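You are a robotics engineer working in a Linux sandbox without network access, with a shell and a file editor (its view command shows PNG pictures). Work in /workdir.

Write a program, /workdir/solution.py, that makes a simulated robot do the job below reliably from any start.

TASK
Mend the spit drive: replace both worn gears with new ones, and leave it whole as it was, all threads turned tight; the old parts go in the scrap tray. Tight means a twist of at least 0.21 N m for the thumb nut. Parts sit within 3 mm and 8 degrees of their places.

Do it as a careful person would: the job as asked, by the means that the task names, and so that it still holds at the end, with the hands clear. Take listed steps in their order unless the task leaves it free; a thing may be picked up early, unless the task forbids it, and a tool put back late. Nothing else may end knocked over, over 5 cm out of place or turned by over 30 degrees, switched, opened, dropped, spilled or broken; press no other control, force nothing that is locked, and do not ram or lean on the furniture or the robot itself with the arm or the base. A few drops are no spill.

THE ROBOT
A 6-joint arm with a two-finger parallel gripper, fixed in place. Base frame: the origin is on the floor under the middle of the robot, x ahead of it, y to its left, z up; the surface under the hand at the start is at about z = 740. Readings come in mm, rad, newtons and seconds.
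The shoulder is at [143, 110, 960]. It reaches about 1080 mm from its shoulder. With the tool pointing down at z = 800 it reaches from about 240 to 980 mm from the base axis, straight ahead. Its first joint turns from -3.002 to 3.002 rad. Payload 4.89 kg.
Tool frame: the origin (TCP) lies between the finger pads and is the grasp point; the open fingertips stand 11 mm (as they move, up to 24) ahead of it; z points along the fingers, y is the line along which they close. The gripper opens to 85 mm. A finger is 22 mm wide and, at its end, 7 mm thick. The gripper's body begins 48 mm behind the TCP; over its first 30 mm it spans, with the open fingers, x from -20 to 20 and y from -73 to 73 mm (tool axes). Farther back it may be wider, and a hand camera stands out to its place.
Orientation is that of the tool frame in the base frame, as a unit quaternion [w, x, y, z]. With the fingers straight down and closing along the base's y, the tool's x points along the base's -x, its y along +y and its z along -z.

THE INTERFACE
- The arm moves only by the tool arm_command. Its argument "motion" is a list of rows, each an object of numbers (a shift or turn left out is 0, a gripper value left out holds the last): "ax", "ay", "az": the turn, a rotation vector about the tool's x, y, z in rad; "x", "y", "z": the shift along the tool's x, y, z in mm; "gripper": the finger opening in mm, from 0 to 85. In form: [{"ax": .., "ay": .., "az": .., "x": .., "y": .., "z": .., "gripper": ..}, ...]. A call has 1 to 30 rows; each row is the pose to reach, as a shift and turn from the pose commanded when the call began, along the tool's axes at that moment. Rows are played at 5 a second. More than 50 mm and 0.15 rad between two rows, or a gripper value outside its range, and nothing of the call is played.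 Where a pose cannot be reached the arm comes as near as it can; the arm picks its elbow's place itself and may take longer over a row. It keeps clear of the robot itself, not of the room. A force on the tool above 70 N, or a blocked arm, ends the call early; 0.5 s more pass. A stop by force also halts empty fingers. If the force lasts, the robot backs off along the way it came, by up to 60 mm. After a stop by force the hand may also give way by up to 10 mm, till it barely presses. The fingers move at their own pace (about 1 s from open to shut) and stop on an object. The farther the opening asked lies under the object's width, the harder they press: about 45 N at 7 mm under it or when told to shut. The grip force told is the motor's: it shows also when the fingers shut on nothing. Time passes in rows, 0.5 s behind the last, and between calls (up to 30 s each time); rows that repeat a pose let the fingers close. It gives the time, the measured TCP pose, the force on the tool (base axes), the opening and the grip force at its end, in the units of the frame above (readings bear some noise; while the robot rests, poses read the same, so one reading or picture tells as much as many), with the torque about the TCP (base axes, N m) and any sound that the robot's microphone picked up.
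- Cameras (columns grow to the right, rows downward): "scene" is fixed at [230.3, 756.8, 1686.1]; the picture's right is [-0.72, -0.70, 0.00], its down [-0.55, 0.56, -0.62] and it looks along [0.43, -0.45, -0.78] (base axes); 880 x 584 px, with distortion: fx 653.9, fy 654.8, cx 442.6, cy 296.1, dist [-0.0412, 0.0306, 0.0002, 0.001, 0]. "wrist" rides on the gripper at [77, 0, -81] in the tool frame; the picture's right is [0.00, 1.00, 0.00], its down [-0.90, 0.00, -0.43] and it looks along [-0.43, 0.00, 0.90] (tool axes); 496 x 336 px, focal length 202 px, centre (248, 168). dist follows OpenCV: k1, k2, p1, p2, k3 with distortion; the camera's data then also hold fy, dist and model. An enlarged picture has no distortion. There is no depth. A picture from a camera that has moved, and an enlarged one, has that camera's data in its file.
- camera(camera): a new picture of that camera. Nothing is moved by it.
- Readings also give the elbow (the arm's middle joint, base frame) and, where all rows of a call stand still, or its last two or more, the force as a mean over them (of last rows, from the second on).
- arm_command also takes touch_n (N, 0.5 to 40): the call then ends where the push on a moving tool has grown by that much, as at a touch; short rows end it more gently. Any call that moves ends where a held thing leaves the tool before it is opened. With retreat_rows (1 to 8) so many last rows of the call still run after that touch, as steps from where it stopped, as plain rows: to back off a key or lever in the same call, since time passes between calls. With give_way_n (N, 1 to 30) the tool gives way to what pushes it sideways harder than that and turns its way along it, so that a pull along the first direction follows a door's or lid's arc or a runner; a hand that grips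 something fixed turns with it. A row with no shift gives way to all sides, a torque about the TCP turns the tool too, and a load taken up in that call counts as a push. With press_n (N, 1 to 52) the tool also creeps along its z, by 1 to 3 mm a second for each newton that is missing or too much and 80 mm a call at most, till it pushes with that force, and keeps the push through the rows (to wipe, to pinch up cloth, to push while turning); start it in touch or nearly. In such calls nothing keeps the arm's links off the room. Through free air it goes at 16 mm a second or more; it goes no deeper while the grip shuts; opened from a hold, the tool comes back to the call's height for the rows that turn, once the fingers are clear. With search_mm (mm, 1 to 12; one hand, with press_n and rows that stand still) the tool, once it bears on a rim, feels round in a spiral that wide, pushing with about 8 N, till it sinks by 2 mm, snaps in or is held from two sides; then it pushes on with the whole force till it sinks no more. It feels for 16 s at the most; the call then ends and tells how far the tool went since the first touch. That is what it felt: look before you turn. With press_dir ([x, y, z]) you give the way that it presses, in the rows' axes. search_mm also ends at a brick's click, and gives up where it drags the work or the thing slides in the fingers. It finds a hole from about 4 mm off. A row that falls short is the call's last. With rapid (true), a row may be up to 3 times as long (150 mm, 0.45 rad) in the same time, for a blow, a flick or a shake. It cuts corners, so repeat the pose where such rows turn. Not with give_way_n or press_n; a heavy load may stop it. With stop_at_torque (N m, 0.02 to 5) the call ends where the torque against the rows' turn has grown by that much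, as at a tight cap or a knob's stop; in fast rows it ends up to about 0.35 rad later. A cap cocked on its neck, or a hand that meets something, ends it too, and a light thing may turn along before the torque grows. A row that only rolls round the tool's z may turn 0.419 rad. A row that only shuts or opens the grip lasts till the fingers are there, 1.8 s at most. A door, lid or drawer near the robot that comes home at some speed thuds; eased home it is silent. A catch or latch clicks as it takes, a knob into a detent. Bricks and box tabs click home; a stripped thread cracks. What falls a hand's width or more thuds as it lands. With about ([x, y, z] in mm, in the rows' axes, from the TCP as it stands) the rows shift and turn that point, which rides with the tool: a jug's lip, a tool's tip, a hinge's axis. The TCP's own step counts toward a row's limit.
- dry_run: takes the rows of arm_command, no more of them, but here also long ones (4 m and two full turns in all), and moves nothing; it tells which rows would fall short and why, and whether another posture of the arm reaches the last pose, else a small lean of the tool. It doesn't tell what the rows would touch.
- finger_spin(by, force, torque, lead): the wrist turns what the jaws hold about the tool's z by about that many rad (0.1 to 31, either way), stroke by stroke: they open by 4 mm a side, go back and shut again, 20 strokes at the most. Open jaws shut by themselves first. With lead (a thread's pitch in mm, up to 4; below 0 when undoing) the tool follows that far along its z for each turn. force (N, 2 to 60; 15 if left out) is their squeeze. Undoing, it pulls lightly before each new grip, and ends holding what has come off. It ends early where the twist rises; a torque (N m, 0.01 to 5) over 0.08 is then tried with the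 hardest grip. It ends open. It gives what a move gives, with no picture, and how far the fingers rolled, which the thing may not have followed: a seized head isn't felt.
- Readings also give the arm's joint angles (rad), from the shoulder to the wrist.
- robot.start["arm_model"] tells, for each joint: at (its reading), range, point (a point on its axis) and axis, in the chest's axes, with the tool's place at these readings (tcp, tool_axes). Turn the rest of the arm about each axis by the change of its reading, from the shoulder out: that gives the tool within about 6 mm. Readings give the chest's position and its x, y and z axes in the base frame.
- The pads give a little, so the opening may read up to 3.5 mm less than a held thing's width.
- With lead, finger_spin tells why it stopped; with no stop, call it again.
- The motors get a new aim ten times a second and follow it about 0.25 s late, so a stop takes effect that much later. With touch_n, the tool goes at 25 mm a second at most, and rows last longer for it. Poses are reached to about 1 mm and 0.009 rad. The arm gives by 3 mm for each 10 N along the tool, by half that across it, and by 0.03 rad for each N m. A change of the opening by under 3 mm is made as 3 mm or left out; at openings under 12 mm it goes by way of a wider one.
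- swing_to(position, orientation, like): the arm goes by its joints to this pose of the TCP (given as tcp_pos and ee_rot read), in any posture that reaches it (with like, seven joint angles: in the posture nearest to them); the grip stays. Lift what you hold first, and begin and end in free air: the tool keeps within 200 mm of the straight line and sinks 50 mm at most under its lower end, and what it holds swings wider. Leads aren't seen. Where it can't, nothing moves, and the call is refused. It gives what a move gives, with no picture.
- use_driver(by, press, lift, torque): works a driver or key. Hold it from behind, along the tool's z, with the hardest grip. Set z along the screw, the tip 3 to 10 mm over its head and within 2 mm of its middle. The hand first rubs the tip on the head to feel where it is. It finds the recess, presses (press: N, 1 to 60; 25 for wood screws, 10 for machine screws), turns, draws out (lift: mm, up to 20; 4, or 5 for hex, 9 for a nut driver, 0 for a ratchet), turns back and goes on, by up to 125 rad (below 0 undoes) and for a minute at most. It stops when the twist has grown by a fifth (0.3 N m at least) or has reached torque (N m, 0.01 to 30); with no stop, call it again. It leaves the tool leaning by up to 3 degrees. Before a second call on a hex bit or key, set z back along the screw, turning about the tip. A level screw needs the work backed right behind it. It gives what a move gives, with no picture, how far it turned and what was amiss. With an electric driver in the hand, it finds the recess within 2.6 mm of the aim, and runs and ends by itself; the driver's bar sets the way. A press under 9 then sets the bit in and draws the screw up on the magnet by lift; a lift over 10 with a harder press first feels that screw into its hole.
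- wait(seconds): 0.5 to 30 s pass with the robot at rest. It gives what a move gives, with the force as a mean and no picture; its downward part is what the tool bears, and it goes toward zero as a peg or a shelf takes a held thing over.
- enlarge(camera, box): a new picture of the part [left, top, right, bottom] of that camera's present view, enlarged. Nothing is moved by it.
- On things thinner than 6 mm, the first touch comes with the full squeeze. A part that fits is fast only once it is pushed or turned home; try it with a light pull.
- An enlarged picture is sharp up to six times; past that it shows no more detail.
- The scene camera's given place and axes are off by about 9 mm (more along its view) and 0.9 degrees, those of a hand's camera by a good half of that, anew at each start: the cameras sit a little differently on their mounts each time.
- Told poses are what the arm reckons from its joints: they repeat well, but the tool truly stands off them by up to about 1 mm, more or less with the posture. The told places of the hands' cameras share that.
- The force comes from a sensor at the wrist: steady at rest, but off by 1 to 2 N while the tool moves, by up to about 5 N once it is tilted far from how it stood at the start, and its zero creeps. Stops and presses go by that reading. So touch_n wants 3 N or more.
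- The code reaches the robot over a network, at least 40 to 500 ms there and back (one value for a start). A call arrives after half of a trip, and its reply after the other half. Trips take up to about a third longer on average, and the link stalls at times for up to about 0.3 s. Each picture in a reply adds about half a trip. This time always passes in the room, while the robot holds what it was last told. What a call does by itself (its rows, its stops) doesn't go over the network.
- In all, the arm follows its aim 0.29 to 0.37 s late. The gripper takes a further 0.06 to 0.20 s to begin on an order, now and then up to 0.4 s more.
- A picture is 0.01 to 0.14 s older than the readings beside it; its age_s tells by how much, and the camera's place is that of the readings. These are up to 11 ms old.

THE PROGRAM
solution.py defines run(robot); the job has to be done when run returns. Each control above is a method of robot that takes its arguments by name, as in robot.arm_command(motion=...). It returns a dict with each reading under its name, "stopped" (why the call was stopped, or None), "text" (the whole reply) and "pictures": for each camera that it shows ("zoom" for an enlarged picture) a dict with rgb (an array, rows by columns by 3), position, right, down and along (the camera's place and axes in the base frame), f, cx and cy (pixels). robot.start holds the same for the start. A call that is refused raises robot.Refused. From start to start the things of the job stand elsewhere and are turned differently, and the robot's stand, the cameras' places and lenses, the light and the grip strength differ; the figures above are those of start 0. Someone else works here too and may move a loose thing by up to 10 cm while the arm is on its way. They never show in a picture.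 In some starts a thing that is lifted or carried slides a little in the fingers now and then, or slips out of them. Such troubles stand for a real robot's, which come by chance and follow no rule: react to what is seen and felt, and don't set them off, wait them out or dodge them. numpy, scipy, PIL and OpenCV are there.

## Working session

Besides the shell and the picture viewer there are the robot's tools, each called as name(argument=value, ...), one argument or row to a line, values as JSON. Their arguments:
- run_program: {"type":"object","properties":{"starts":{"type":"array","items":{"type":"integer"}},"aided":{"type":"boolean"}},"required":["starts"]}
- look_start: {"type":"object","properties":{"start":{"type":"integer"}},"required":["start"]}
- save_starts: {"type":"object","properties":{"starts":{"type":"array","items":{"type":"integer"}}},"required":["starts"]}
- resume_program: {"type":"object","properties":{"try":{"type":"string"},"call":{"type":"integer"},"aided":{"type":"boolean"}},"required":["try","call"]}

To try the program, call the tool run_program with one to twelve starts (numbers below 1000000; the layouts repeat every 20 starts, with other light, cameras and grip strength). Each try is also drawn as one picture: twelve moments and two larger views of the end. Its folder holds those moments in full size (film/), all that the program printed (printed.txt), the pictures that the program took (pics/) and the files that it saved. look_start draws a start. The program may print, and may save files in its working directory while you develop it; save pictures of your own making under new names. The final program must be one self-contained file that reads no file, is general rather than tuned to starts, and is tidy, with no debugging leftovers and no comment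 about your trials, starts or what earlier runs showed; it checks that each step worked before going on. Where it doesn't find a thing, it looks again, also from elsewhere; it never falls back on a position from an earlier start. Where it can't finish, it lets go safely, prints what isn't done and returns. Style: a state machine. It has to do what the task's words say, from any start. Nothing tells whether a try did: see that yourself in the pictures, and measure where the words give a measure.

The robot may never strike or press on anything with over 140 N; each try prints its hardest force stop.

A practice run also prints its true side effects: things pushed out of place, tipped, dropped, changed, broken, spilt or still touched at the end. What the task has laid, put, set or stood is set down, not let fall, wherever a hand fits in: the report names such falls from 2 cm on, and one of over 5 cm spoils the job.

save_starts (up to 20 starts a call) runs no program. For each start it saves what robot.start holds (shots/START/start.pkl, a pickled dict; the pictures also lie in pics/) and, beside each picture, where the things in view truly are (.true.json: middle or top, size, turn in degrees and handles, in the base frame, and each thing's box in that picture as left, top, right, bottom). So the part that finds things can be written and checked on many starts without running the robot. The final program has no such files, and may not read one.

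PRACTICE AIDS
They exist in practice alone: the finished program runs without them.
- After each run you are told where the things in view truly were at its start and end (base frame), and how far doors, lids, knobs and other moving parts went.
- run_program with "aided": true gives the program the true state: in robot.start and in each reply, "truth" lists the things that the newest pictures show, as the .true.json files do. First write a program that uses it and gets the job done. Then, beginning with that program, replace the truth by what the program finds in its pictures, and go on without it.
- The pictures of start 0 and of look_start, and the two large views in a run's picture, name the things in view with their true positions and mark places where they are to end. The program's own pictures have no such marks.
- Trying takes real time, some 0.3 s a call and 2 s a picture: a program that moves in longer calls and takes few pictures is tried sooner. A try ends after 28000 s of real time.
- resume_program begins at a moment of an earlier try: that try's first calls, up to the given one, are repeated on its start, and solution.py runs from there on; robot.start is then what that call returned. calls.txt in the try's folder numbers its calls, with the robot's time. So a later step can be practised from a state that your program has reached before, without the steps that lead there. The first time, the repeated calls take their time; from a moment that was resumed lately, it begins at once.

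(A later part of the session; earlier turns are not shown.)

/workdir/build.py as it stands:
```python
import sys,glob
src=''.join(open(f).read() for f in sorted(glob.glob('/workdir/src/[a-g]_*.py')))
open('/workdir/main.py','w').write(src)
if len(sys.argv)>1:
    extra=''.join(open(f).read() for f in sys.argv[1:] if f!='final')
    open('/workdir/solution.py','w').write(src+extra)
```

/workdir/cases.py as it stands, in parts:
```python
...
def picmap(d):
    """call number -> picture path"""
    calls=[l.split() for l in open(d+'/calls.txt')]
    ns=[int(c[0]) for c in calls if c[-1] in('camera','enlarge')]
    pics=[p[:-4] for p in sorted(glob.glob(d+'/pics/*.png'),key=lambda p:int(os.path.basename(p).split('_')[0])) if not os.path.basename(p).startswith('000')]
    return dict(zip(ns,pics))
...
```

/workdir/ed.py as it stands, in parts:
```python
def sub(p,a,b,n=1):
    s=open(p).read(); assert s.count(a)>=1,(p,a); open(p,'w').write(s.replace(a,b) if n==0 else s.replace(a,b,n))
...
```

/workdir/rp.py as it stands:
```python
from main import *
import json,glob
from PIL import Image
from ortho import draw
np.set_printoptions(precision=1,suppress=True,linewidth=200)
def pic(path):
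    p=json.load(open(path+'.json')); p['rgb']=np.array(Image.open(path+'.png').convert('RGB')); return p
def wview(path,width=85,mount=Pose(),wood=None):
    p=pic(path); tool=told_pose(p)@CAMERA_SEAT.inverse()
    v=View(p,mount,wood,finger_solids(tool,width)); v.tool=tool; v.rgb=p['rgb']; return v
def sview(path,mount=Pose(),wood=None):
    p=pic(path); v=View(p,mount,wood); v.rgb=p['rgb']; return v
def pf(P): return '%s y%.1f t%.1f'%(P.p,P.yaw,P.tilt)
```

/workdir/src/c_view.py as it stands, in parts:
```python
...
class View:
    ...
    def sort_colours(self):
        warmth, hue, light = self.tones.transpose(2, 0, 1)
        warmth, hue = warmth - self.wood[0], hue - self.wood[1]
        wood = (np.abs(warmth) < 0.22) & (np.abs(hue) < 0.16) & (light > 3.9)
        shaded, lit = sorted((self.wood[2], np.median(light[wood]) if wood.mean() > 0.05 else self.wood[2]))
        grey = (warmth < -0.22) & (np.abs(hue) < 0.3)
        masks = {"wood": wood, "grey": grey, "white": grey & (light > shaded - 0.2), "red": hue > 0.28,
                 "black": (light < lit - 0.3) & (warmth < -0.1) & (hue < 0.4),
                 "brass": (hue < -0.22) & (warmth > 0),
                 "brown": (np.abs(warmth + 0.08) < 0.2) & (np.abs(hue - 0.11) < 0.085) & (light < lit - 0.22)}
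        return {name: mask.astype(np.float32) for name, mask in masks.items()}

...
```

```bash
cd /workdir; cat src/g_job.py; cat hook.py exp4.py cfg.py cases.py t14.py ed.py lg.sh
```

```text
# ---------------------------------------------------------------------------- the job

class State(Enum):
    FIND_DRIVE = "find the drive"
    MEASURE_DRIVE = "measure the drive"
    TAKE_STOCK = "find the new gears and the tray"
    PULL_CRANK = "pull the crank"
    UNDO_NUT = "undo the thumb nuts"
    LIFT_COVER = "lift the cover"
    SCRAP_GEAR = "put the worn gears in the tray"
    FIT_GEAR = "fit the new gears"
    FIT_COVER = "put the cover back"
    FIT_NUT = "tighten the thumb nuts"
    FIT_CRANK = "push the crank home"
    CHECK = "check the work"
    DONE = "done"


TRIES = 8               # setbacks that one state may meet before the job is given up
STEPS = 70              # states that may be begun in all


class Job(Worker):
    """The state machine. Each state is a method that gives the next one, and can be begun afresh after a setback."""

    def run(self):
        state, setbacks = State.FIND_DRIVE, 0
        for _ in range(STEPS):
            try:
                for part in self.parts():
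                    if part.lost:
                        self.locate(part)
                state, setbacks = getattr(self, state.name.lower())(), 0
            except (Setback, self.robot.Refused) as why:
                print(f"Setback while trying to {state.value}: {why}")
                self.recover()
                setbacks += 1
            if state is State.DONE or setbacks >= TRIES:
                break
        self.stand_back()
        undone = [part.name for part in self.parts() if not part.done]
        print("The spit drive is mended." if state is State.DONE else
              f"Not done: could not {state.value}. Not in its final place: {', '.join(undone) or 'everything'}.")

    def find_drive(self):
        ahead = at(*self.arm.shoulder[:2], self.table) @ at(450)
        for bearing in (None, -40, 0, 40):
            if bearing is not None:
                self.arm.move(hand_at((at(*self.arm.shoulder[:2], yaw=bearing))((450, 0, self.table + 340)), bearing))
            self.views = [self.eyes.scene()]
            drive = sight_drive(self.views[0], ahead, 1000) or sight_drive(self.eyes.wrist(), ahead, 1000)
            if drive:
                self.set_drive(drive)
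                return State.MEASURE_DRIVE
        raise Setback("no picture shows it")

    def measure_drive(self):
        """Calibrates both cameras on the drive, and the table's height by a touch on the cover."""
        overviews = [self.overview(*place) for place in LOOKOUTS[:2]]
        self.eyes.woods["wrist"] = overviews[0].wood
        drive = sight_drive(overviews[1], self.drive, 60) or sight_drive(overviews[0], self.drive, 60)
        if drive is None:
            raise Setback("the hand's camera does not show it")
        self.set_drive(drive)
        scene, close = self.eyes.scene(), []
        for turn in (80, -80, 0):
            self.arm.move(hand_at(self.drive((SPITS[1], 0, 140)), self.arm.facing + turn))
            close.append(self.eyes.wrist(self.drive((SPITS[1], 0, 45)), 95))
        touch = hand_at(self.drive((PINS[1], 0, NUT_SEAT + fingertip(0))), self.arm.facing)
        self.arm.move(touch.shifted(z=60), touch.shifted(z=14), opening=0)
        if not self.arm.feel(touch.shifted(z=-12), 4, slow=26):
            raise Setback("the fingers did not meet the cover")
        self.table += self.arm.tool.p[2] - touch.p[2]
        self.arm.move(touch.shifted(z=90))
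        self.eyes.mounts["wrist"], drive = calibrate(close + overviews, self.drive.at_height(self.table))
        self.set_drive(drive)
        self.align_scene(self.views + [scene])
        self.views += [scene] + overviews
        return State.TAKE_STOCK

    def take_stock(self):
        def fitted(name, model, x, z, yaw=0):
            return Part(name, model, self.drive @ at(x, 0, z, yaw), seat=self.drive @ at(x, 0, z, yaw))

        for place in (None,) + LOOKOUTS[2:]:
            if place:
                self.views += [self.overview(*place), self.eyes.scene()]
            self.leaflet = self.leaflet or self.sight_leaflet()
            self.tray = self.tray or next(iter(self.on_table(self.views[-2:] if place else self.views, TRAY, 5, 0.55)), None)
            if self.tray and self.leaflet:
                break
        if not self.tray:
            raise Setback("no picture shows the tray")
        self.worn = [fitted("worn gear", WORN_GEAR, x, GEAR_SEAT, 15) for x in PINS]
        self.nuts = [fitted("thumb nut", NUT, x, NUT_SEAT) for x in STUDS]
        self.cover = fitted("cover", COVER, 0, COVER_SEAT)
        self.crank = fitted("crank", CRANK, CRANK_SHAFT, CRANK_SEAT)
        for view in self.views:
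            seen = sightings(view, CRANK, self.crank.pose, 3, 1.5, keep=1)
            if view.tool and seen and seen[0].good(0.4):
                self.crank.pose = self.crank.seat = at(*self.crank.seat.p, seen[0].pose.yaw)
        self.new = [Part("new gear", NEW_GEAR, pose, off=True) for pose in self.on_table(self.views, NEW_GEAR, 3, 0.5)[:2]]
        while len(self.new) < 2:
            gear = Part("new gear", NEW_GEAR, self.front, off=True)
            self.hunt(gear)
            self.new.append(gear)
        self.new.sort(key=lambda gear: apart(gear.pose, self.drive))
        return State.PULL_CRANK

    def pull_crank(self):
        crank = self.crank
        self.locate(crank)
        if self.mounted(crank):
            if not crank.off:
                crank.seat = at(*crank.seat.p, crank.pose.yaw)
            self.grasp(crank)
            self.lift(crank, 45)
            self.park(crank)
        return State.UNDO_NUT

    def undo_nut(self):
        nut = next(nut for nut in self.nuts if not nut.aside)
        self.locate(nut)
        if self.mounted(nut):
            if not nut.off:
                nut.seat = nut.pose
            self.unscrew(nut)
            self.lift(nut, 28)
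            self.park(nut)
        nut.aside = True
        return State.LIFT_COVER if all(nut.aside for nut in self.nuts) else State.UNDO_NUT

    def lift_cover(self):
        self.locate(self.cover)
        if self.mounted(self.cover):
            self.grasp(self.cover)
            self.lift(self.cover, 40)
            self.park(self.cover)
        return State.SCRAP_GEAR

    def scrap_gear(self):
        gear = next(gear for gear in self.worn if not gear.done)
        self.locate(gear)
        if not self.in_tray(gear):
            square = None
            if not gear.off:
                gear.seat = gear.pose
                square = self.arm.facing + wrap(gear.pose.yaw - self.drive.yaw - 15, 30) - 7.5
            self.grasp(gear, self.plan_grip(gear, square))
            self.lift(gear, 66 if self.mounted(gear) else 30)
            self.put_in_tray(gear)
        gear.done = True
        return State.CHECK if self.cover.done else State.FIT_GEAR

    def fit_gear(self):
        gear, pin = next((new, worn.seat) for new, worn in zip(self.new, self.worn) if not new.done)
        gear.seat = pin
        if not self.seated(gear):
            phase = self.meshing_phase(pin)
            self.locate(gear)
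            self.fetch(gear)
            self.insert(gear, at(*pin.p, phase), 58, force=12)
            self.let_go(gear)
        self.confirm_seated(gear)
        gear.done = True
        return State.FIT_COVER if all(gear.done for gear in self.new) else State.SCRAP_GEAR

    def fit_cover(self):
        cover = self.cover
        self.locate(cover)
        if not self.seated(cover):
            self.fetch(cover)
            self.insert(cover, cover.seat, 40, force=12)
            self.let_go(cover)
            self.confirm_seated(cover)
        cover.done = True
        return State.FIT_NUT

    def fit_nut(self):
        nut = next(nut for nut in self.nuts if not nut.done)
        self.locate(nut)
        if not self.mounted(nut):
            self.fetch(nut)
            self.insert(nut, nut.seat.shifted(z=THREAD_START - NUT_SEAT), 28, force=8, short=4)
            nut.pose, self.held = nut.seat, None
        self.screw_on(nut)
        self.confirm_seated(nut)
        nut.done = True
        return State.FIT_CRANK if all(nut.done for nut in self.nuts) else State.FIT_NUT

    def fit_crank(self):
        crank = self.crank
        self.locate(crank)
        if not self.mounted(crank) or abs(wrap(crank.pose.yaw - crank.seat.yaw)) > 5:
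            self.fetch(crank)
            self.insert(crank, crank.seat, 30, force=12, short=4)
            self.let_go(crank)
        self.press_home(crank)
        self.confirm_seated(crank)
        crank.done = True
        return State.CHECK

    def check(self):
        self.sight_tray()
        for gear in self.worn:
            seen = self.inspect(gear, 20) or self.examine(gear, gear.pose(WORN_GEAR.heart))
            gear.lost, gear.done = not seen, seen and self.in_tray(gear)
        return State.DONE if all(gear.done for gear in self.worn) else State.SCRAP_GEAR


def run(robot):
    Job(robot).run()


# ======================= development logging =======================
def _install():
    import time, traceback, builtins, pickle
    np.set_printoptions(precision=1, suppress=True, linewidth=200)
    G = globals()
    f = open("log.txt", "w")
    S = {"clock": 0, "truth": [], "job": None, "n": 0, "depth": 0}
    def log(*a): builtins.print("%6.1f #%d" % (S["clock"], S["n"]), *a, file=f, flush=True)
    G["log"] = log; G["_S"] = S
    def say(*a): log("PRINT", *a); builtins.print("%.0f" % S["clock"], *a)
    G["print"] = say
    def fmt(P):
        if P is None: return "None"
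        j = S["job"]; L = j.drive.inverse() @ P if j and j.drive else P
        return "%s y%.1f t%.1f" % (L.p, L.yaw, L.tilt)
    G["fmt"] = fmt
    class Spy:
        def __init__(s, r): s.r = r; s.start = r.start; s.Refused = r.Refused
        def __getattr__(s, name):
            def call(**k):
                r = getattr(s.r, name)(**k); S["n"] += 1
                S["clock"] = r.get("clock", S["clock"])
                if r.get("truth"): S["truth"] = r["truth"]
                if "tcp_pos" in r:
                    extra = [l[:110] for l in r["text"].split("\n") if not l.startswith(("clock", "tcp_pos", "ee_rot", "wrist_force", "moment", "grip_", "joint", "elbow", "chest", "mean", "stops so"))]
                    j = S["job"]; P = Pose(r["tcp_pos"], Rotation.from_quat(np.roll(r["ee_rot"], -1)).as_matrix())
                    if name != "camera":
                        log("   .", name[:6], len(k.get("motion", [])), {a: b for a, b in k.items() if a != "motion"} or "", fmt(P @ DOWN), "F", r["wrist_force"], "Mz", r["moment"][2], "w", r["grip_width"], extra or "")
                return r
            return call
    def dump(j, name):
        strip = lambda o, *ks: {k: v for k, v in vars(o).items() if k not in ks}
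        flat = lambda x: {"__": type(x).__name__, **{k: flat(v) for k, v in vars(x).items() if k != "model"}} if isinstance(x, (Pose, Part)) else [flat(v) for v in x] if isinstance(x, list) else {k: flat(v) for k, v in x.items()} if isinstance(x, dict) else x
        pickle.dump(flat({"state": name, "job": strip(j, "robot", "arm", "eyes", "views", "blocked", "chance"), "arm": strip(j.arm, "robot"), "eyes": strip(j.eyes, "robot", "arm")}), open("state_%03d.pkl" % S["n"], "wb"))
    def wrapm(cls, name, show=None):
        old = getattr(cls, name)
        def new(self, *a, **k):
            d = [x.name if isinstance(x, Part) else fmt(x) if isinstance(x, Pose) else x for x in a if not isinstance(x, (list, View, Model, np.ndarray))]
            t = time.process_time()
            if not show: log(name.upper(), *d)
            if name.upper() in State.__members__: dump(self, name)
            r = old(self, *a, **k)
            if show: log(name.upper(), *d, "->", show(self, a, r), "cpu %.1f" % (time.process_time() - t))
            return r
        setattr(cls, name, new)
    names = {"new gear": "idler gear", "cover": "drive cover", "crank": "hand crank"}
    def true(part, P):
        c = [t for t in S["truth"] if t["name"] == names.get(part.name, part.name) and "centre" in t]
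        if not c: return ""
        t = min(c, key=lambda t: np.linalg.norm(np.array(t["centre"][:2]) - P.p[:2]))
        return "| true " + fmt(at(*t["centre"][:2], t["foot_top_z"][0], t["yaw"])) + " tilt %s" % t["tilt"]
    for n in [s.name.lower() for s in State if s is not State.DONE] + "hunt park insert unscrew screw_on press_home recover turn_spit grasp set_upright".split():
        if hasattr(Job, n): wrapm(Job, n)
    wrapm(Job, "inspect", lambda j, a, r: "%s %s %s" % (r, fmt(a[0].pose), true(a[0], a[0].pose)))
    wrapm(Job, "sight_held", lambda j, a, r: "%s rel %s %s" % (fmt(j.arm.tool @ a[0].grip), a[0].grip.p, true(a[0], j.arm.tool @ a[0].grip)))
    wrapm(Job, "examine", lambda j, a, r: "at %s %s %s %s" % (j.drive.inverse()(a[1]), r, fmt(a[0].pose), true(a[0], a[0].pose)))
    wrapm(Job, "spots", lambda j, a, r: [j.drive.inverse()(p) for p in r])
    def euler(j, T): return Rotation.from_matrix((j.front.inverse() @ T @ DOWN).R).as_euler("ZYX", degrees=True) * (1, -1, 1) - (90, 0, 0)
    wrapm(Job, "plan_rescue", lambda j, a, r: "%s w %s euler %s room %.1f" % (fmt(r[0] @ DOWN), r[1], euler(j, r[0]), j.room(r[0], r[1] + TIGHT_PLAY, j.obstacles(a[0], True) + [j.table_top()], True)))
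    olda = G["fit_anyhow"]
    def anyhow(*a):
        r = olda(*a); log("      anyhow fit %.2f shown %.2f" % (r.fit, r.shown), fmt(r.pose)); return r
    G["fit_anyhow"] = anyhow
    oldd = G["distinct"]
    def dist(*a):
        r = oldd(*a); log("      guesses", [(round(float(s.fit), 2), round(float(s.pose.tilt))) for s in r]); return r
    G["distinct"] = dist
    wrapm(Job, "meshing_phase", lambda j, a, r: r - j.drive.yaw)
    wrapm(Job, "free_spot", lambda j, a, r: fmt(r))
    wrapm(Job, "sight_leaflet", lambda j, a, r: fmt(r))
    wrapm(Job, "sight_tray", lambda j, a, r: fmt(j.tray))
    wrapm(Job, "on_table", lambda j, a, r: [fmt(p) for p in r])
    wrapm(Job, "align_scene", lambda j, a, r: "drive %s %.2f table %.2f mount %s slack %s" % (j.drive.p, j.drive.yaw, j.table, j.eyes.mounts["wrist"].p, j.eyes.slack))
    olds = G["sightings"]
    def sight(view, model, around, span, *a, **k):
        r = olds(view, model, around, span, *a, **k)
        if span < 25: log("      fits", [(round(float(s.fit), 2), round(float(s.shown), 2)) for s in r])
        return r
    G["sightings"] = sight
    return Spy, S, log


def run(robot):
    import traceback, pickle
    Spy, S, log = _install()
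    job = S["job"] = Job(Spy(robot))
    try:
        job.run()
        if "extra" in globals(): extra(job)
    except Exception:
        print(traceback.format_exc()[-900:])


def _exp():
    import random
    plan = {}
    def setup(j):
        if plan: return
        random.seed(int(j.robot.start["pictures"]["scene"]["f"] * 1000) + SEED)
        slots = [("thumb nut", 0), ("thumb nut", 1), ("cover", 0), ("worn gear", 0), ("new gear", 0), ("worn gear", 1), ("new gear", 1), ("cover", 1), ("thumb nut", 2), ("thumb nut", 3), ("crank", 0), ("crank", 1)]
        plan["slots"] = {s: (random.random() < 0.3, random.uniform(0.15, 1)) for s in random.sample([s for s in slots if s[0] in KINDS], COUNT)}
        plan["n"] = {}; plan["armed"] = None
        print("drops", {"%s%d" % k: ("lift" if v[0] else "carry") + " %.1f" % v[1] for k, v in plan["slots"].items()})
    def drop(j):
        log("DROP", j.held.name, fmt(j.arm.aim @ j.held.grip)); plan["armed"] = None
        j.arm.grip(j.held.width + 8); j.arm.grip(0)
        raise Setback("injected slip of the " + j.held.name)
    oldl, oldt = Job.lift, Job.travel
    def lift(j, part, height):
        setup(j)
        if not plan.get("busy"):
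            k = plan["n"].get(part.name, 0); plan["n"][part.name] = k + 1
            plan["armed"] = plan["slots"].pop((part.name, k), None)
        if plan["armed"] and plan["armed"][0]:
            oldl(j, part, height * plan["armed"][1]); plan["n"][part.name] -= 1; drop(j)
        oldl(j, part, height)
    def travel(j, target, opening=None):
        if j.held and plan.get("armed"):
            route = j.plan_way(target, j.arm.width)
            poses = [p for leg in zip((j.arm.aim,) + route, route) for p in j.arm.between(*leg, 30)]
            j.arm.follow(poses[:max(1, round(len(poses) * plan["armed"][1]))]); plan["n"][j.held.name] -= 1; drop(j)
        oldt(j, target, opening)
    olds = Job.set_upright
    def upright(j, part):
        plan["busy"] = True
        try: olds(j, part)
        finally: plan["busy"] = False
    Job.lift, Job.travel, Job.set_upright = lift, travel, upright
_exp()

SEED, COUNT, KINDS = 0, 2, ("thumb nut", "cover", "worn gear", "new gear")
from offcal import *
import re
def picmap(d):
    """call number -> picture path"""
    calls=[l.split() for l in open(d+'/calls.txt')]
    ns=[int(c[0]) for c in calls if c[-1] in('camera','enlarge')]
    pics=[p[:-4] for p in sorted(glob.glob(d+'/pics/*.png'),key=lambda p:int(os.path.basename(p).split('_')[0])) if not os.path.basename(p).startswith('000')]
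    return dict(zip(ns,pics))
MODEL={'crank':CRANK,'new gear':NEW_GEAR,'worn gear':WORN_GEAR,'thumb nut':NUT,'cover':COVER}
vec=lambda s:np.array([float(x) for x in s.split()])
def exams(runs):
    out=[]
    for d in sorted(sum((glob.glob('runs/%s_start*'%r) for r in runs),[])):
        pm=picmap(d); L=open(d+'/log.txt').read().split('\n')
        for i,l in enumerate(L):
            m=re.search(r'#(\d+) EXAMINE (.*?) -> at \[(.*?)\] (\w+) \[(.*?)\] y(\S+) t(\S+) \| true \[(.*?)\] y(\S+) t\S+ tilt (\d+)',l)
            if not m: continue
            n=int(m[1]); pt=vec(m[3]); tr=vec(m[8])
            if np.linalg.norm(pt[:2]-tr[:2])<45 and 'anyhow' in L[i-1]:
                ks=sorted(k for k in pm if k<=n)[-2:]
                out.append(dict(dir=d,n=n,name=m[2],pics=[pm[k] for k in ks],pt=pt,true=tr,yaw=float(m[9]),tilt=int(m[10]),got=m[4]))
    return out
def spotcases(runs):
    out=[]
    for d in sorted(sum((glob.glob('runs/%s_start*'%r) for r in runs),[])):
        pm=picmap(d); L=open(d+'/log.txt').read().split('\n')
        for i,l in enumerate(L):
            m=re.search(r'#(\d+) SPOTS (.*?) ->',l)
            if m:
                t=next((re.search(r'true \[(.*?)\] y(\S+) t\S+ tilt (\d+)',x) for x in L[i:] if 'EXAMINE' in x and 'true' in x),None)
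                first=[x for x in L[:i] if 'HUNT' in x or 'SPOTS' in x][-1]
                if t: out.append(dict(dir=d,n=int(m[1]),name=m[2],pic=pm[int(m[1])],true=vec(t[1]),tilt=int(t[3]),first='HUNT' in first))
    return out
if __name__=='__main__':
    for c in exams(['020']): print(c['dir'][-7:],c['n'],c['name'],c['pt'],c['true'],c['tilt'],c['got'],[p[-8:] for p in c['pics']])
    print([(c['dir'][-2:],c['n'],c['name'],c['tilt']) for c in spotcases(['020']) if c['first']])
from cases import *
import main,sys,time
main.SC=SC=[]
class R:
    def __init__(s,k): s.start=pickle.load(open('shots/%d/start.pkl'%(k%20),'rb'))
    def dry_run(s,motion): return {'text':'every row is in reach'}
def restore(d,k=-1):
    S=state(d,k); st=S['job']; m,dr,wood,slack=cal(d)
    b=Worker(R(int(d.split('start')[1]))); b.table=dr.p[2]; b.set_drive(dr)
    b.leaflet=P_(st['leaflet']) if st['leaflet'] else None; b.tray=P_(st['tray'])
    def part(x): return Part(x['name'],MODEL[x['name']],P_(x['pose']),P_(x['seat']) if x['seat'] else None,off=x['off'])
    b.cover,b.crank=part(st['cover']),part(st['crank']); b.nuts,b.worn,b.new=([part(x) for x in st[n]] for n in('nuts','worn','new'))
    pics=[p for k,p in sorted(picmap(d).items())]
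    b.views=[sview(p,P_(S['eyes']['mounts']['scene']),S['eyes']['woods']['scene']) for p in pics if p.endswith('scene')][:2]+[W(p,85,m,wood,slack) for p in pics if p.endswith('wrist')][:2]
    return b,(m,wood,slack)
if __name__=='__main__':
  last=None
  for c in spotcases(['020']):
    if not c['first']: continue
    if c['dir']!=last: b,k=restore(c['dir']); last=c['dir']
    v=W(c['pic'],85,*k); part=b.crank if c['name']=='crank' else b.new[0]
    keep=part.pose; part.pose=b.drive@at(*c['true'][:2]+(40,40)); b.crank.lost=True; SC.clear(); t=time.time()
    r=[b.drive.inverse()(p) for p in b.spots(v,part)]; part.pose=keep
    print(c['dir'][-2:],c['n'],c['name'],c['tilt'],c['true'][:2],'|',[('%.0f'%np.linalg.norm(p[:2]-c['true'][:2]),s,p[:2].round().tolist()) for p,s in zip(r,SC)],'%.1f'%(time.time()-t))
def sub(p,a,b,n=1):
    s=open(p).read(); assert s.count(a)>=1,(p,a); open(p,'w').write(s.replace(a,b) if n==0 else s.replace(a,b,n))
def between(p,a,b,new):
    s=open(p).read(); i=s.index(a); j=s.index(b,i); open(p,'w').write(s[:i]+new+s[j:])
G,P,V,A,J=['/workdir/src/%s.py'%n for n in 'a_geo b_parts c_view d_arm e_job'.split()]
B,K,J=['/workdir/src/%s.py'%n for n in 'e_bench f_worker g_job'.split()]
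#!/bin/bash
# lg.sh run start from to [all]
f=runs/$1_start$2/log.txt
awk -v a=$3 -v b=$4 '$1+0>=a && $1+0<=b' $f | { if [ -n "$5" ]; then cat; else grep -v "   \. \|fits \|ON_TABLE\|FREE_SPOT\|RECOVER\|SET_UPRIGHT\|^ *[0-9.]* #[0-9]* HUNT\|GRASP"; fi; } | sed 's/array(//g; s/ cpu [0-9.]*//; s/  */ /g; s/Setback while trying to //' | cut -c1-${W:-190}
```

```bash
cd /workdir; cp -r src src_bak022; cat > e2.py <<'EOF'
from ed import *
sub(V,'''"brown": (np.abs(warmth + 0.08) < 0.2) & (np.abs(hue - 0.11) < 0.085) & (light < lit - 0.22)}''',
'''"brown": (np.abs(warmth + 0.1) < 0.2) & (np.abs(hue - 0.11) < 0.09) & (light < lit - 0.22)
                 & (hue - 0.15 * (light - lit) - 0.2 * warmth > 0.13)}''')
EOF
python3 e2.py; python3 build.py; cat offcal.py | head -50; for s in 21 25 26 29 30 31; do echo == $s; grep -n "DROP\|SPOTS\|PRINT" runs/022_start$s/log.txt | sed 's/array(//g; s/  */ /g' | cut -c1-170 | head -12; done
```

```text
from rp import *
import pickle,os
def state(d,k=-1): return pickle.load(open(sorted(glob.glob(d+'/state_*.pkl'))[k],'rb'))
def P_(x): return Pose(x['p'],x['R'])
def cal(d,level=True):
    f=d+'/offcal.pkl'
    if level and os.path.exists(f):
        m,dr,wood,slack=pickle.load(open(f,'rb')); return Pose(*m),Pose(*dr),wood,slack
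    st=state(d); drive=P_(st['job']['drive']); slack=st['eyes']['slack']
    pics=sorted(p[:-4] for p in glob.glob(d+'/pics/*.png'))
    ov=[p for p in pics[2:] if p.endswith('wrist')][:2]; cl=[p for p in pics if p.endswith('zoom')][:3]
    wood=wview(ov[0]).wood
    views=[W(p,85,Pose(),wood,slack) for p in cl+ov]
    m,dr=calibrate(views,drive.level() if level else drive)
    fit=[round(float(refine([v],DRIVE,dr,(1e-3,0,0,0,0,0),1).fit),2) for v in views]
    print(d[-9:],'level' if level else 'tilt %.1f'%drive.tilt,'drive',dr.p,'%.2f'%dr.yaw,'mount',m.p,np.degrees(Rotation.from_matrix(m.R).as_rotvec()),fit)
    if level: pickle.dump(((m.p,m.R),(dr.p,dr.R),wood,slack),open(f,'wb'))
    return m,dr,wood,slack
def W(path,width,mount,wood,slack):
    p=pic(path); p['position']=np.array(p['position'])+slack; tool=told_pose(p)@CAMERA_SEAT.inverse()
    v=View(p,mount,wood,finger_solids(tool,width)); v.tool=tool; v.rgb=p['rgb']; return v
if __name__=='__main__':
    for d in sorted(glob.glob('runs/019_start*')):
        cal(d,False); cal(d)
== 21
24: 64.2 #18 SPOTS new gear -> [[-176.6, 134.7, 10. ]), [-56. , 112.8, 12.3]), [297.3, 69.4, 11.8])] cpu 0.3
38: 86.2 #27 PRINT drops {'new gear1': 'carry 0.7', 'worn gear1': 'carry 0.2'}
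190: 380.8 #150 DROP new gear [-66.5 -19.2 74. ] y-17.5 t0.0
193: 383.6 #152 PRINT Setback while trying to fit the new gears: injected slip of the new gear
200: 387.9 #156 SPOTS new gear -> [[-84. , 116.2, 12.3]), [-44.2, 110.1, 10. ]), [273.6, 72.8, 11.7])] cpu 0.4
213: 409.1 #165 PRINT Setback while trying to fit the new gears: the new gear is not in the fingers
220: 414.2 #169 SPOTS new gear -> [[-224. , 462.7, 10. ]), [-184. , 454.6, 10. ]), [-52.2, 113.6, 12.8])] cpu 0.3
228: 428.0 #175 SPOTS new gear -> [[-87.6, 119. , 12.1]), [-619. , -210.8, 10. ]), [-188.9, -174.1, 27.6])] cpu 0.2
244: 458.2 #187 SPOTS new gear -> [[611.9, -46.8, 10. ]), [612. , 69.2, 10. ]), [-86.4, -2.4, 33. ])] cpu 0.2
273: 501.9 #209 SPOTS new gear -> [[-281.2, -114.8, 10. ]), [-617.2, -58.7, 10. ]), [-196.9, -171.9, 21.4])] cpu 0.4
315: 559.0 #237 DROP worn gear [22.1 -8. 83. ] y16.7 t0.0
318: 561.5 #239 PRINT Setback while trying to put the worn gears in the tray: injected slip of the worn gear
== 25
29: 69.2 #21 PRINT drops {'worn gear1': 'carry 0.2', 'thumb nut0': 'carry 0.8'}
73: 168.1 #59 DROP thumb nut [ 272.6 -121.9 46.9] y-91.3 t0.0
76: 170.7 #61 PRINT Setback while trying to undo the thumb nuts: injected slip of the thumb nut
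83: 175.3 #65 SPOTS thumb nut -> [[ 310.6, -126. , 10. ]), [185.2, -15.1, 16.9]), [610.8, 45.7, 10. ])] cpu 0.3
108: 218.7 #94 SPOTS thumb nut -> [[ -22.1, -297.3, 10. ]), [-61. , -48.6, 15.2]), [-163.9, -50.1, 32.1])] cpu 0.3
132: 252.8 #112 SPOTS thumb nut -> [[ -21.4, -230.1, 10. ]), [-60.3, -48.6, 16.1]), [ 94.2, -49.3, 27.1])] cpu 0.4
252: 442.1 #202 DROP worn gear [22. -7.8 83. ] y16.7 t0.0
255: 445.0 #204 PRINT Setback while trying to put the worn gears in the tray: injected slip of the worn gear
262: 448.9 #208 SPOTS worn gear -> [[55.2, 44.5, 43.3]), [125.2, -50.3, 26.3]), [ 50.2, -50.4, 27.7])] cpu 0.2
275: 468.1 #217 PRINT Setback while trying to put the worn gears in the tray: the worn gear is not in the fingers
282: 474.1 #221 SPOTS worn gear -> [[ 64.8, 126.8, 10. ]), [127.4, 46.8, 42.7]), [108.8, 130.7, 10. ])] cpu 0.2
300: 506.0 #234 PRINT Setback while trying to put the worn gears in the tray: the worn gear is not in the fingers
== 26
29: 72.3 #21 PRINT drops {'worn gear0': 'carry 0.3', 'thumb nut2': 'carry 0.7'}
139: 322.0 #114 DROP worn gear [105.9 -10.8 85.6] y17.3 t0.0
142: 325.2 #116 PRINT Setback while trying to put the worn gears in the tray: injected slip of the worn gear
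149: 329.7 #120 SPOTS worn gear -> [[142.4, -50.3, 10. ]), [63.1, 91. , 10. ]), [113.3, 47.8, 43.1])] cpu 0.4
172: 375.6 #137 PRINT Setback while trying to put the worn gears in the tray: the worn gear is not in the fingers
179: 381.1 #141 SPOTS worn gear -> [[144.9, 43.8, 43.5]), [176.8, 21.5, 44.2]), [219. , -90.1, 10. ])] cpu 0.3
197: 421.8 #155 SPOTS worn gear -> [[26.3, 49.7, 43. ]), [-16.9, 47.5, 42.5]), [143.1, -51.5, 10. ])] cpu 0.3
210: 443.0 #164 PRINT Setback while trying to put the worn gears in the tray: the worn gear is not in the fingers
217: 448.1 #168 SPOTS worn gear -> [[140.7, -56.1, 10. ]), [104.7, 49.2, 42.5]), [67. , 96.6, 10. ])] cpu 0.3
235: 479.8 #181 PRINT Setback while trying to put the worn gears in the tray: the worn gear is not in the fingers
242: 486.2 #185 SPOTS worn gear -> [[138.8, 42.5, 43.5]), [220. , -91.5, 10. ]), [219.9, -34.9, 10. ])] cpu 0.3
255: 509.0 #194 PRINT Setback while trying to put the worn gears in the tray: the worn gear is not in the fingers
== 29
29: 69.9 #21 PRINT drops {'thumb nut3': 'lift 0.7', 'worn gear0': 'carry 0.8'}
139: 304.9 #114 DROP worn gear [247. -28.6 105. ] y21.0 t0.0
142: 307.3 #116 PRINT Setback while trying to put the worn gears in the tray: injected slip of the worn gear
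149: 311.8 #120 SPOTS worn gear -> [[186.6, 22.2, 15.2]), [225.4, 68.9, 10. ]), [327.4, -96.5, 38.3])] cpu 0.4
161: 327.4 #128 SPOTS worn gear -> [[208.4, -40.3, 10. ]), [208.4, -84.3, 10. ]), [140.4, -52.3, 10. ])] cpu 0.3
177: 356.4 #140 SPOTS worn gear -> [[180.4, 3. , 44.2]), [221.5, 99.3, 10. ]), [309.1, 21. , 39.5])] cpu 0.3
196: 383.0 #153 PRINT Setback while trying to put the worn gears in the tray: the worn gear is not in the fingers
203: 389.1 #157 SPOTS worn gear -> [[182.6, 25.2, 10. ]), [288.2, 21.5, 40.3]), [180.1, -23.2, 12.6])] cpu 0.3
217: 412.4 #167 SPOTS worn gear -> [[208.5, -40.4, 10. ]), [208.5, -84.4, 10. ]), [140.5, -52.4, 10. ])] cpu 0.3
233: 440.0 #179 SPOTS worn gear -> [[271.2, 17.5, 40.4]), [311.8, 18.1, 39.6]), [184.3, 19. , 17.4])] cpu 0.2
246: 458.3 #188 PRINT Setback while trying to put the worn gears in the tray: the worn gear is not in the fingers
253: 464.6 #192 SPOTS worn gear -> [[ 279., -101., 10.]), [183. , 27.1, 10. ]), [278.9, 24.7, 37.9])] cpu 0.2
== 30
29: 72.6 #21 PRINT drops {'worn gear1': 'carry 0.2', 'thumb nut0': 'carry 0.8'}
73: 175.9 #59 DROP thumb nut [ 321.4 -121.8 46.9] y-91.5 t0.0
76: 179.1 #61 PRINT Setback while trying to undo the thumb nuts: injected slip of the thumb nut
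83: 184.2 #65 SPOTS thumb nut -> [[ 319.6, -123.4, 10. ]), [663.5, 76.8, 10. ]), [687.5, 32.8, 10. ])] cpu 0.4
203: 388.1 #155 DROP worn gear [22. -7.7 83. ] y16.7 t0.0
206: 390.8 #157 PRINT Setback while trying to put the worn gears in the tray: injected slip of the worn gear
213: 395.7 #161 SPOTS worn gear -> [[ 49.9, -50.3, 21.8]), [135.4, -56.7, 10. ]), [-45.4, -50.3, 21.5])] cpu 0.3
225: 410.5 #169 SPOTS worn gear -> [[ 47.4, -55.2, 10. ]), [ -4.6, -55.3, 10. ]), [135.4, -51.2, 10. ])] cpu 0.2
231: 417.7 #173 SPOTS worn gear -> [[ 59.8, -51.5, 10. ]), [-27.7, -66.3, 24.4]), [ 7.8, -51.5, 10. ])] cpu 0.2
239: 430.8 #179 SPOTS worn gear -> [[ 48.4, -52.1, 10. ]), [ 0.4, -56.1, 10. ]), [136.4, -56.1, 10. ])] cpu 0.2
242: 434.4 #181 SPOTS worn gear -> [[ 42.3, -50.4, 11.9]), [-31.6, -57.6, 10. ]), [-182.8, 13.8, 17.1])] cpu 0.2
250: 448.5 #187 SPOTS worn gear -> [[ 2.6, -82.9, 12.1]), [180.1, 17.9, 17.4]), [384.5, 5.8, 10. ])] cpu 0.2
== 31
29: 70.4 #21 PRINT drops {'worn gear1': 'carry 0.2', 'thumb nut0': 'carry 0.8'}
73: 172.7 #59 DROP thumb nut [305.1 -56.9 46.9] y-91.4 t0.0
76: 175.8 #61 PRINT Setback while trying to undo the thumb nuts: injected slip of the thumb nut
83: 180.6 #65 SPOTS thumb nut -> [[302.8, -56.1, 10. ]), [189.8, -15.6, 38.9]), [215.5, 93.9, 12.1])] cpu 0.4
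107: 217.7 #86 SPOTS thumb nut -> [[341.5, -69.6, 10. ]), [ 129.4, -138.1, 19.1]), [220.8, -99.9, 38.6])] cpu 0.4
226: 415.2 #175 PRINT Setback while trying to put the worn gears in the tray: the held part slipped out
233: 419.9 #179 SPOTS worn gear -> [[150.7, -59.6, 10. ]), [110.7, 84.3, 10. ]), [175.6, 28.4, 43.4])] cpu 0.3
249: 447.5 #191 SPOTS worn gear -> [[-53.2, -53.4, 10. ]), [ -5.2, -53.4, 10. ]), [-113.2, -49.4, 10. ])] cpu 0.2
263: 466.5 #201 SPOTS worn gear -> [[-43. , -49.5, 12.4]), [187.2, 18.6, 17.4]), [-102.7, -49.5, 12.2])] cpu 0.2
271: 480.5 #207 SPOTS worn gear -> [[-156. , -53.7, 10. ]), [-112. , -53.7, 10. ]), [ 4. , -57.7, 10. ])] cpu 0.4
279: 496.2 #213 SPOTS worn gear -> [[-57.1, -52.3, 10. ]), [-129.2, 135.6, 10. ]), [-185.3, 19.9, 17.1])] cpu 0.4
292: 526.0 #223 SPOTS worn gear -> [[-36.5, -51.3, 10. ]), [197.2, 17.1, 39.4]), [164.7, -60.3, 40.3])] cpu 0.3
```

```bash
cd /workdir; cat > t19.py <<'EOF'
from t14 import *
import cv2
cases=[(25,208),(26,120),(29,120),(30,161),(21,243),(31,179)]
tiles=[]
for s,n in cases:
    d='runs/022_start%d'%s; pm=picmap(d); m,dr,wood,slack=cal(d)
    v=W(pm[n],85,m,wood,slack)
    im=v.rgb.copy(); mk=v.rgb.copy(); mk[v.colours['brown']>0]=(0,255,255)
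    tiles.append(np.vstack([im,mk]))
rows=[np.hstack(tiles[:3]),np.hstack(tiles[3:])]
cv2.imwrite('m.png',np.vstack(rows)[...,::-1])
EOF
python3 t19.py
```

```text
2_start25 level drive [684.7 250.2 739.2] -89.94 mount [ 2.  -0.4  3.9] [-0.5  0.1 -0.1] [0.96, 0.94, 0.91, 0.76, 0.73]
2_start26 level drive [ 802.3 -237.2  739. ] -135.05 mount [-2.6 -2.7  1.5] [-0.2 -0.1  0.4] [0.93, 0.88, 0.88, 0.7, 0.71]
2_start29 level drive [684.9 350.2 739.3] -89.97 mount [ 1.   0.5 -4.7] [-0.1  0.3  0.1] [0.94, 0.91, 0.93, 0.74, 0.77]
2_start30 level drive [684.9 350.2 739.3] -90.03 mount [1.9 0.4 8. ] [ 0.1 -0.1  0.1] [1.0, 0.98, 0.92, 0.75, 0.76]
2_start21 level drive [734.7 249.9 739.2] -89.98 mount [-3.  -6.3 -6.5] [-0.6  0.1 -0.2] [0.95, 0.9, 0.91, 0.73, 0.79]
2_start31 level drive [634.2 300.  738.9] -90.01 mount [-1.5 -0.3 -4.3] [-0.4  0.2 -0.1] [0.96, 0.91, 0.89, 0.72, 0.73]
```

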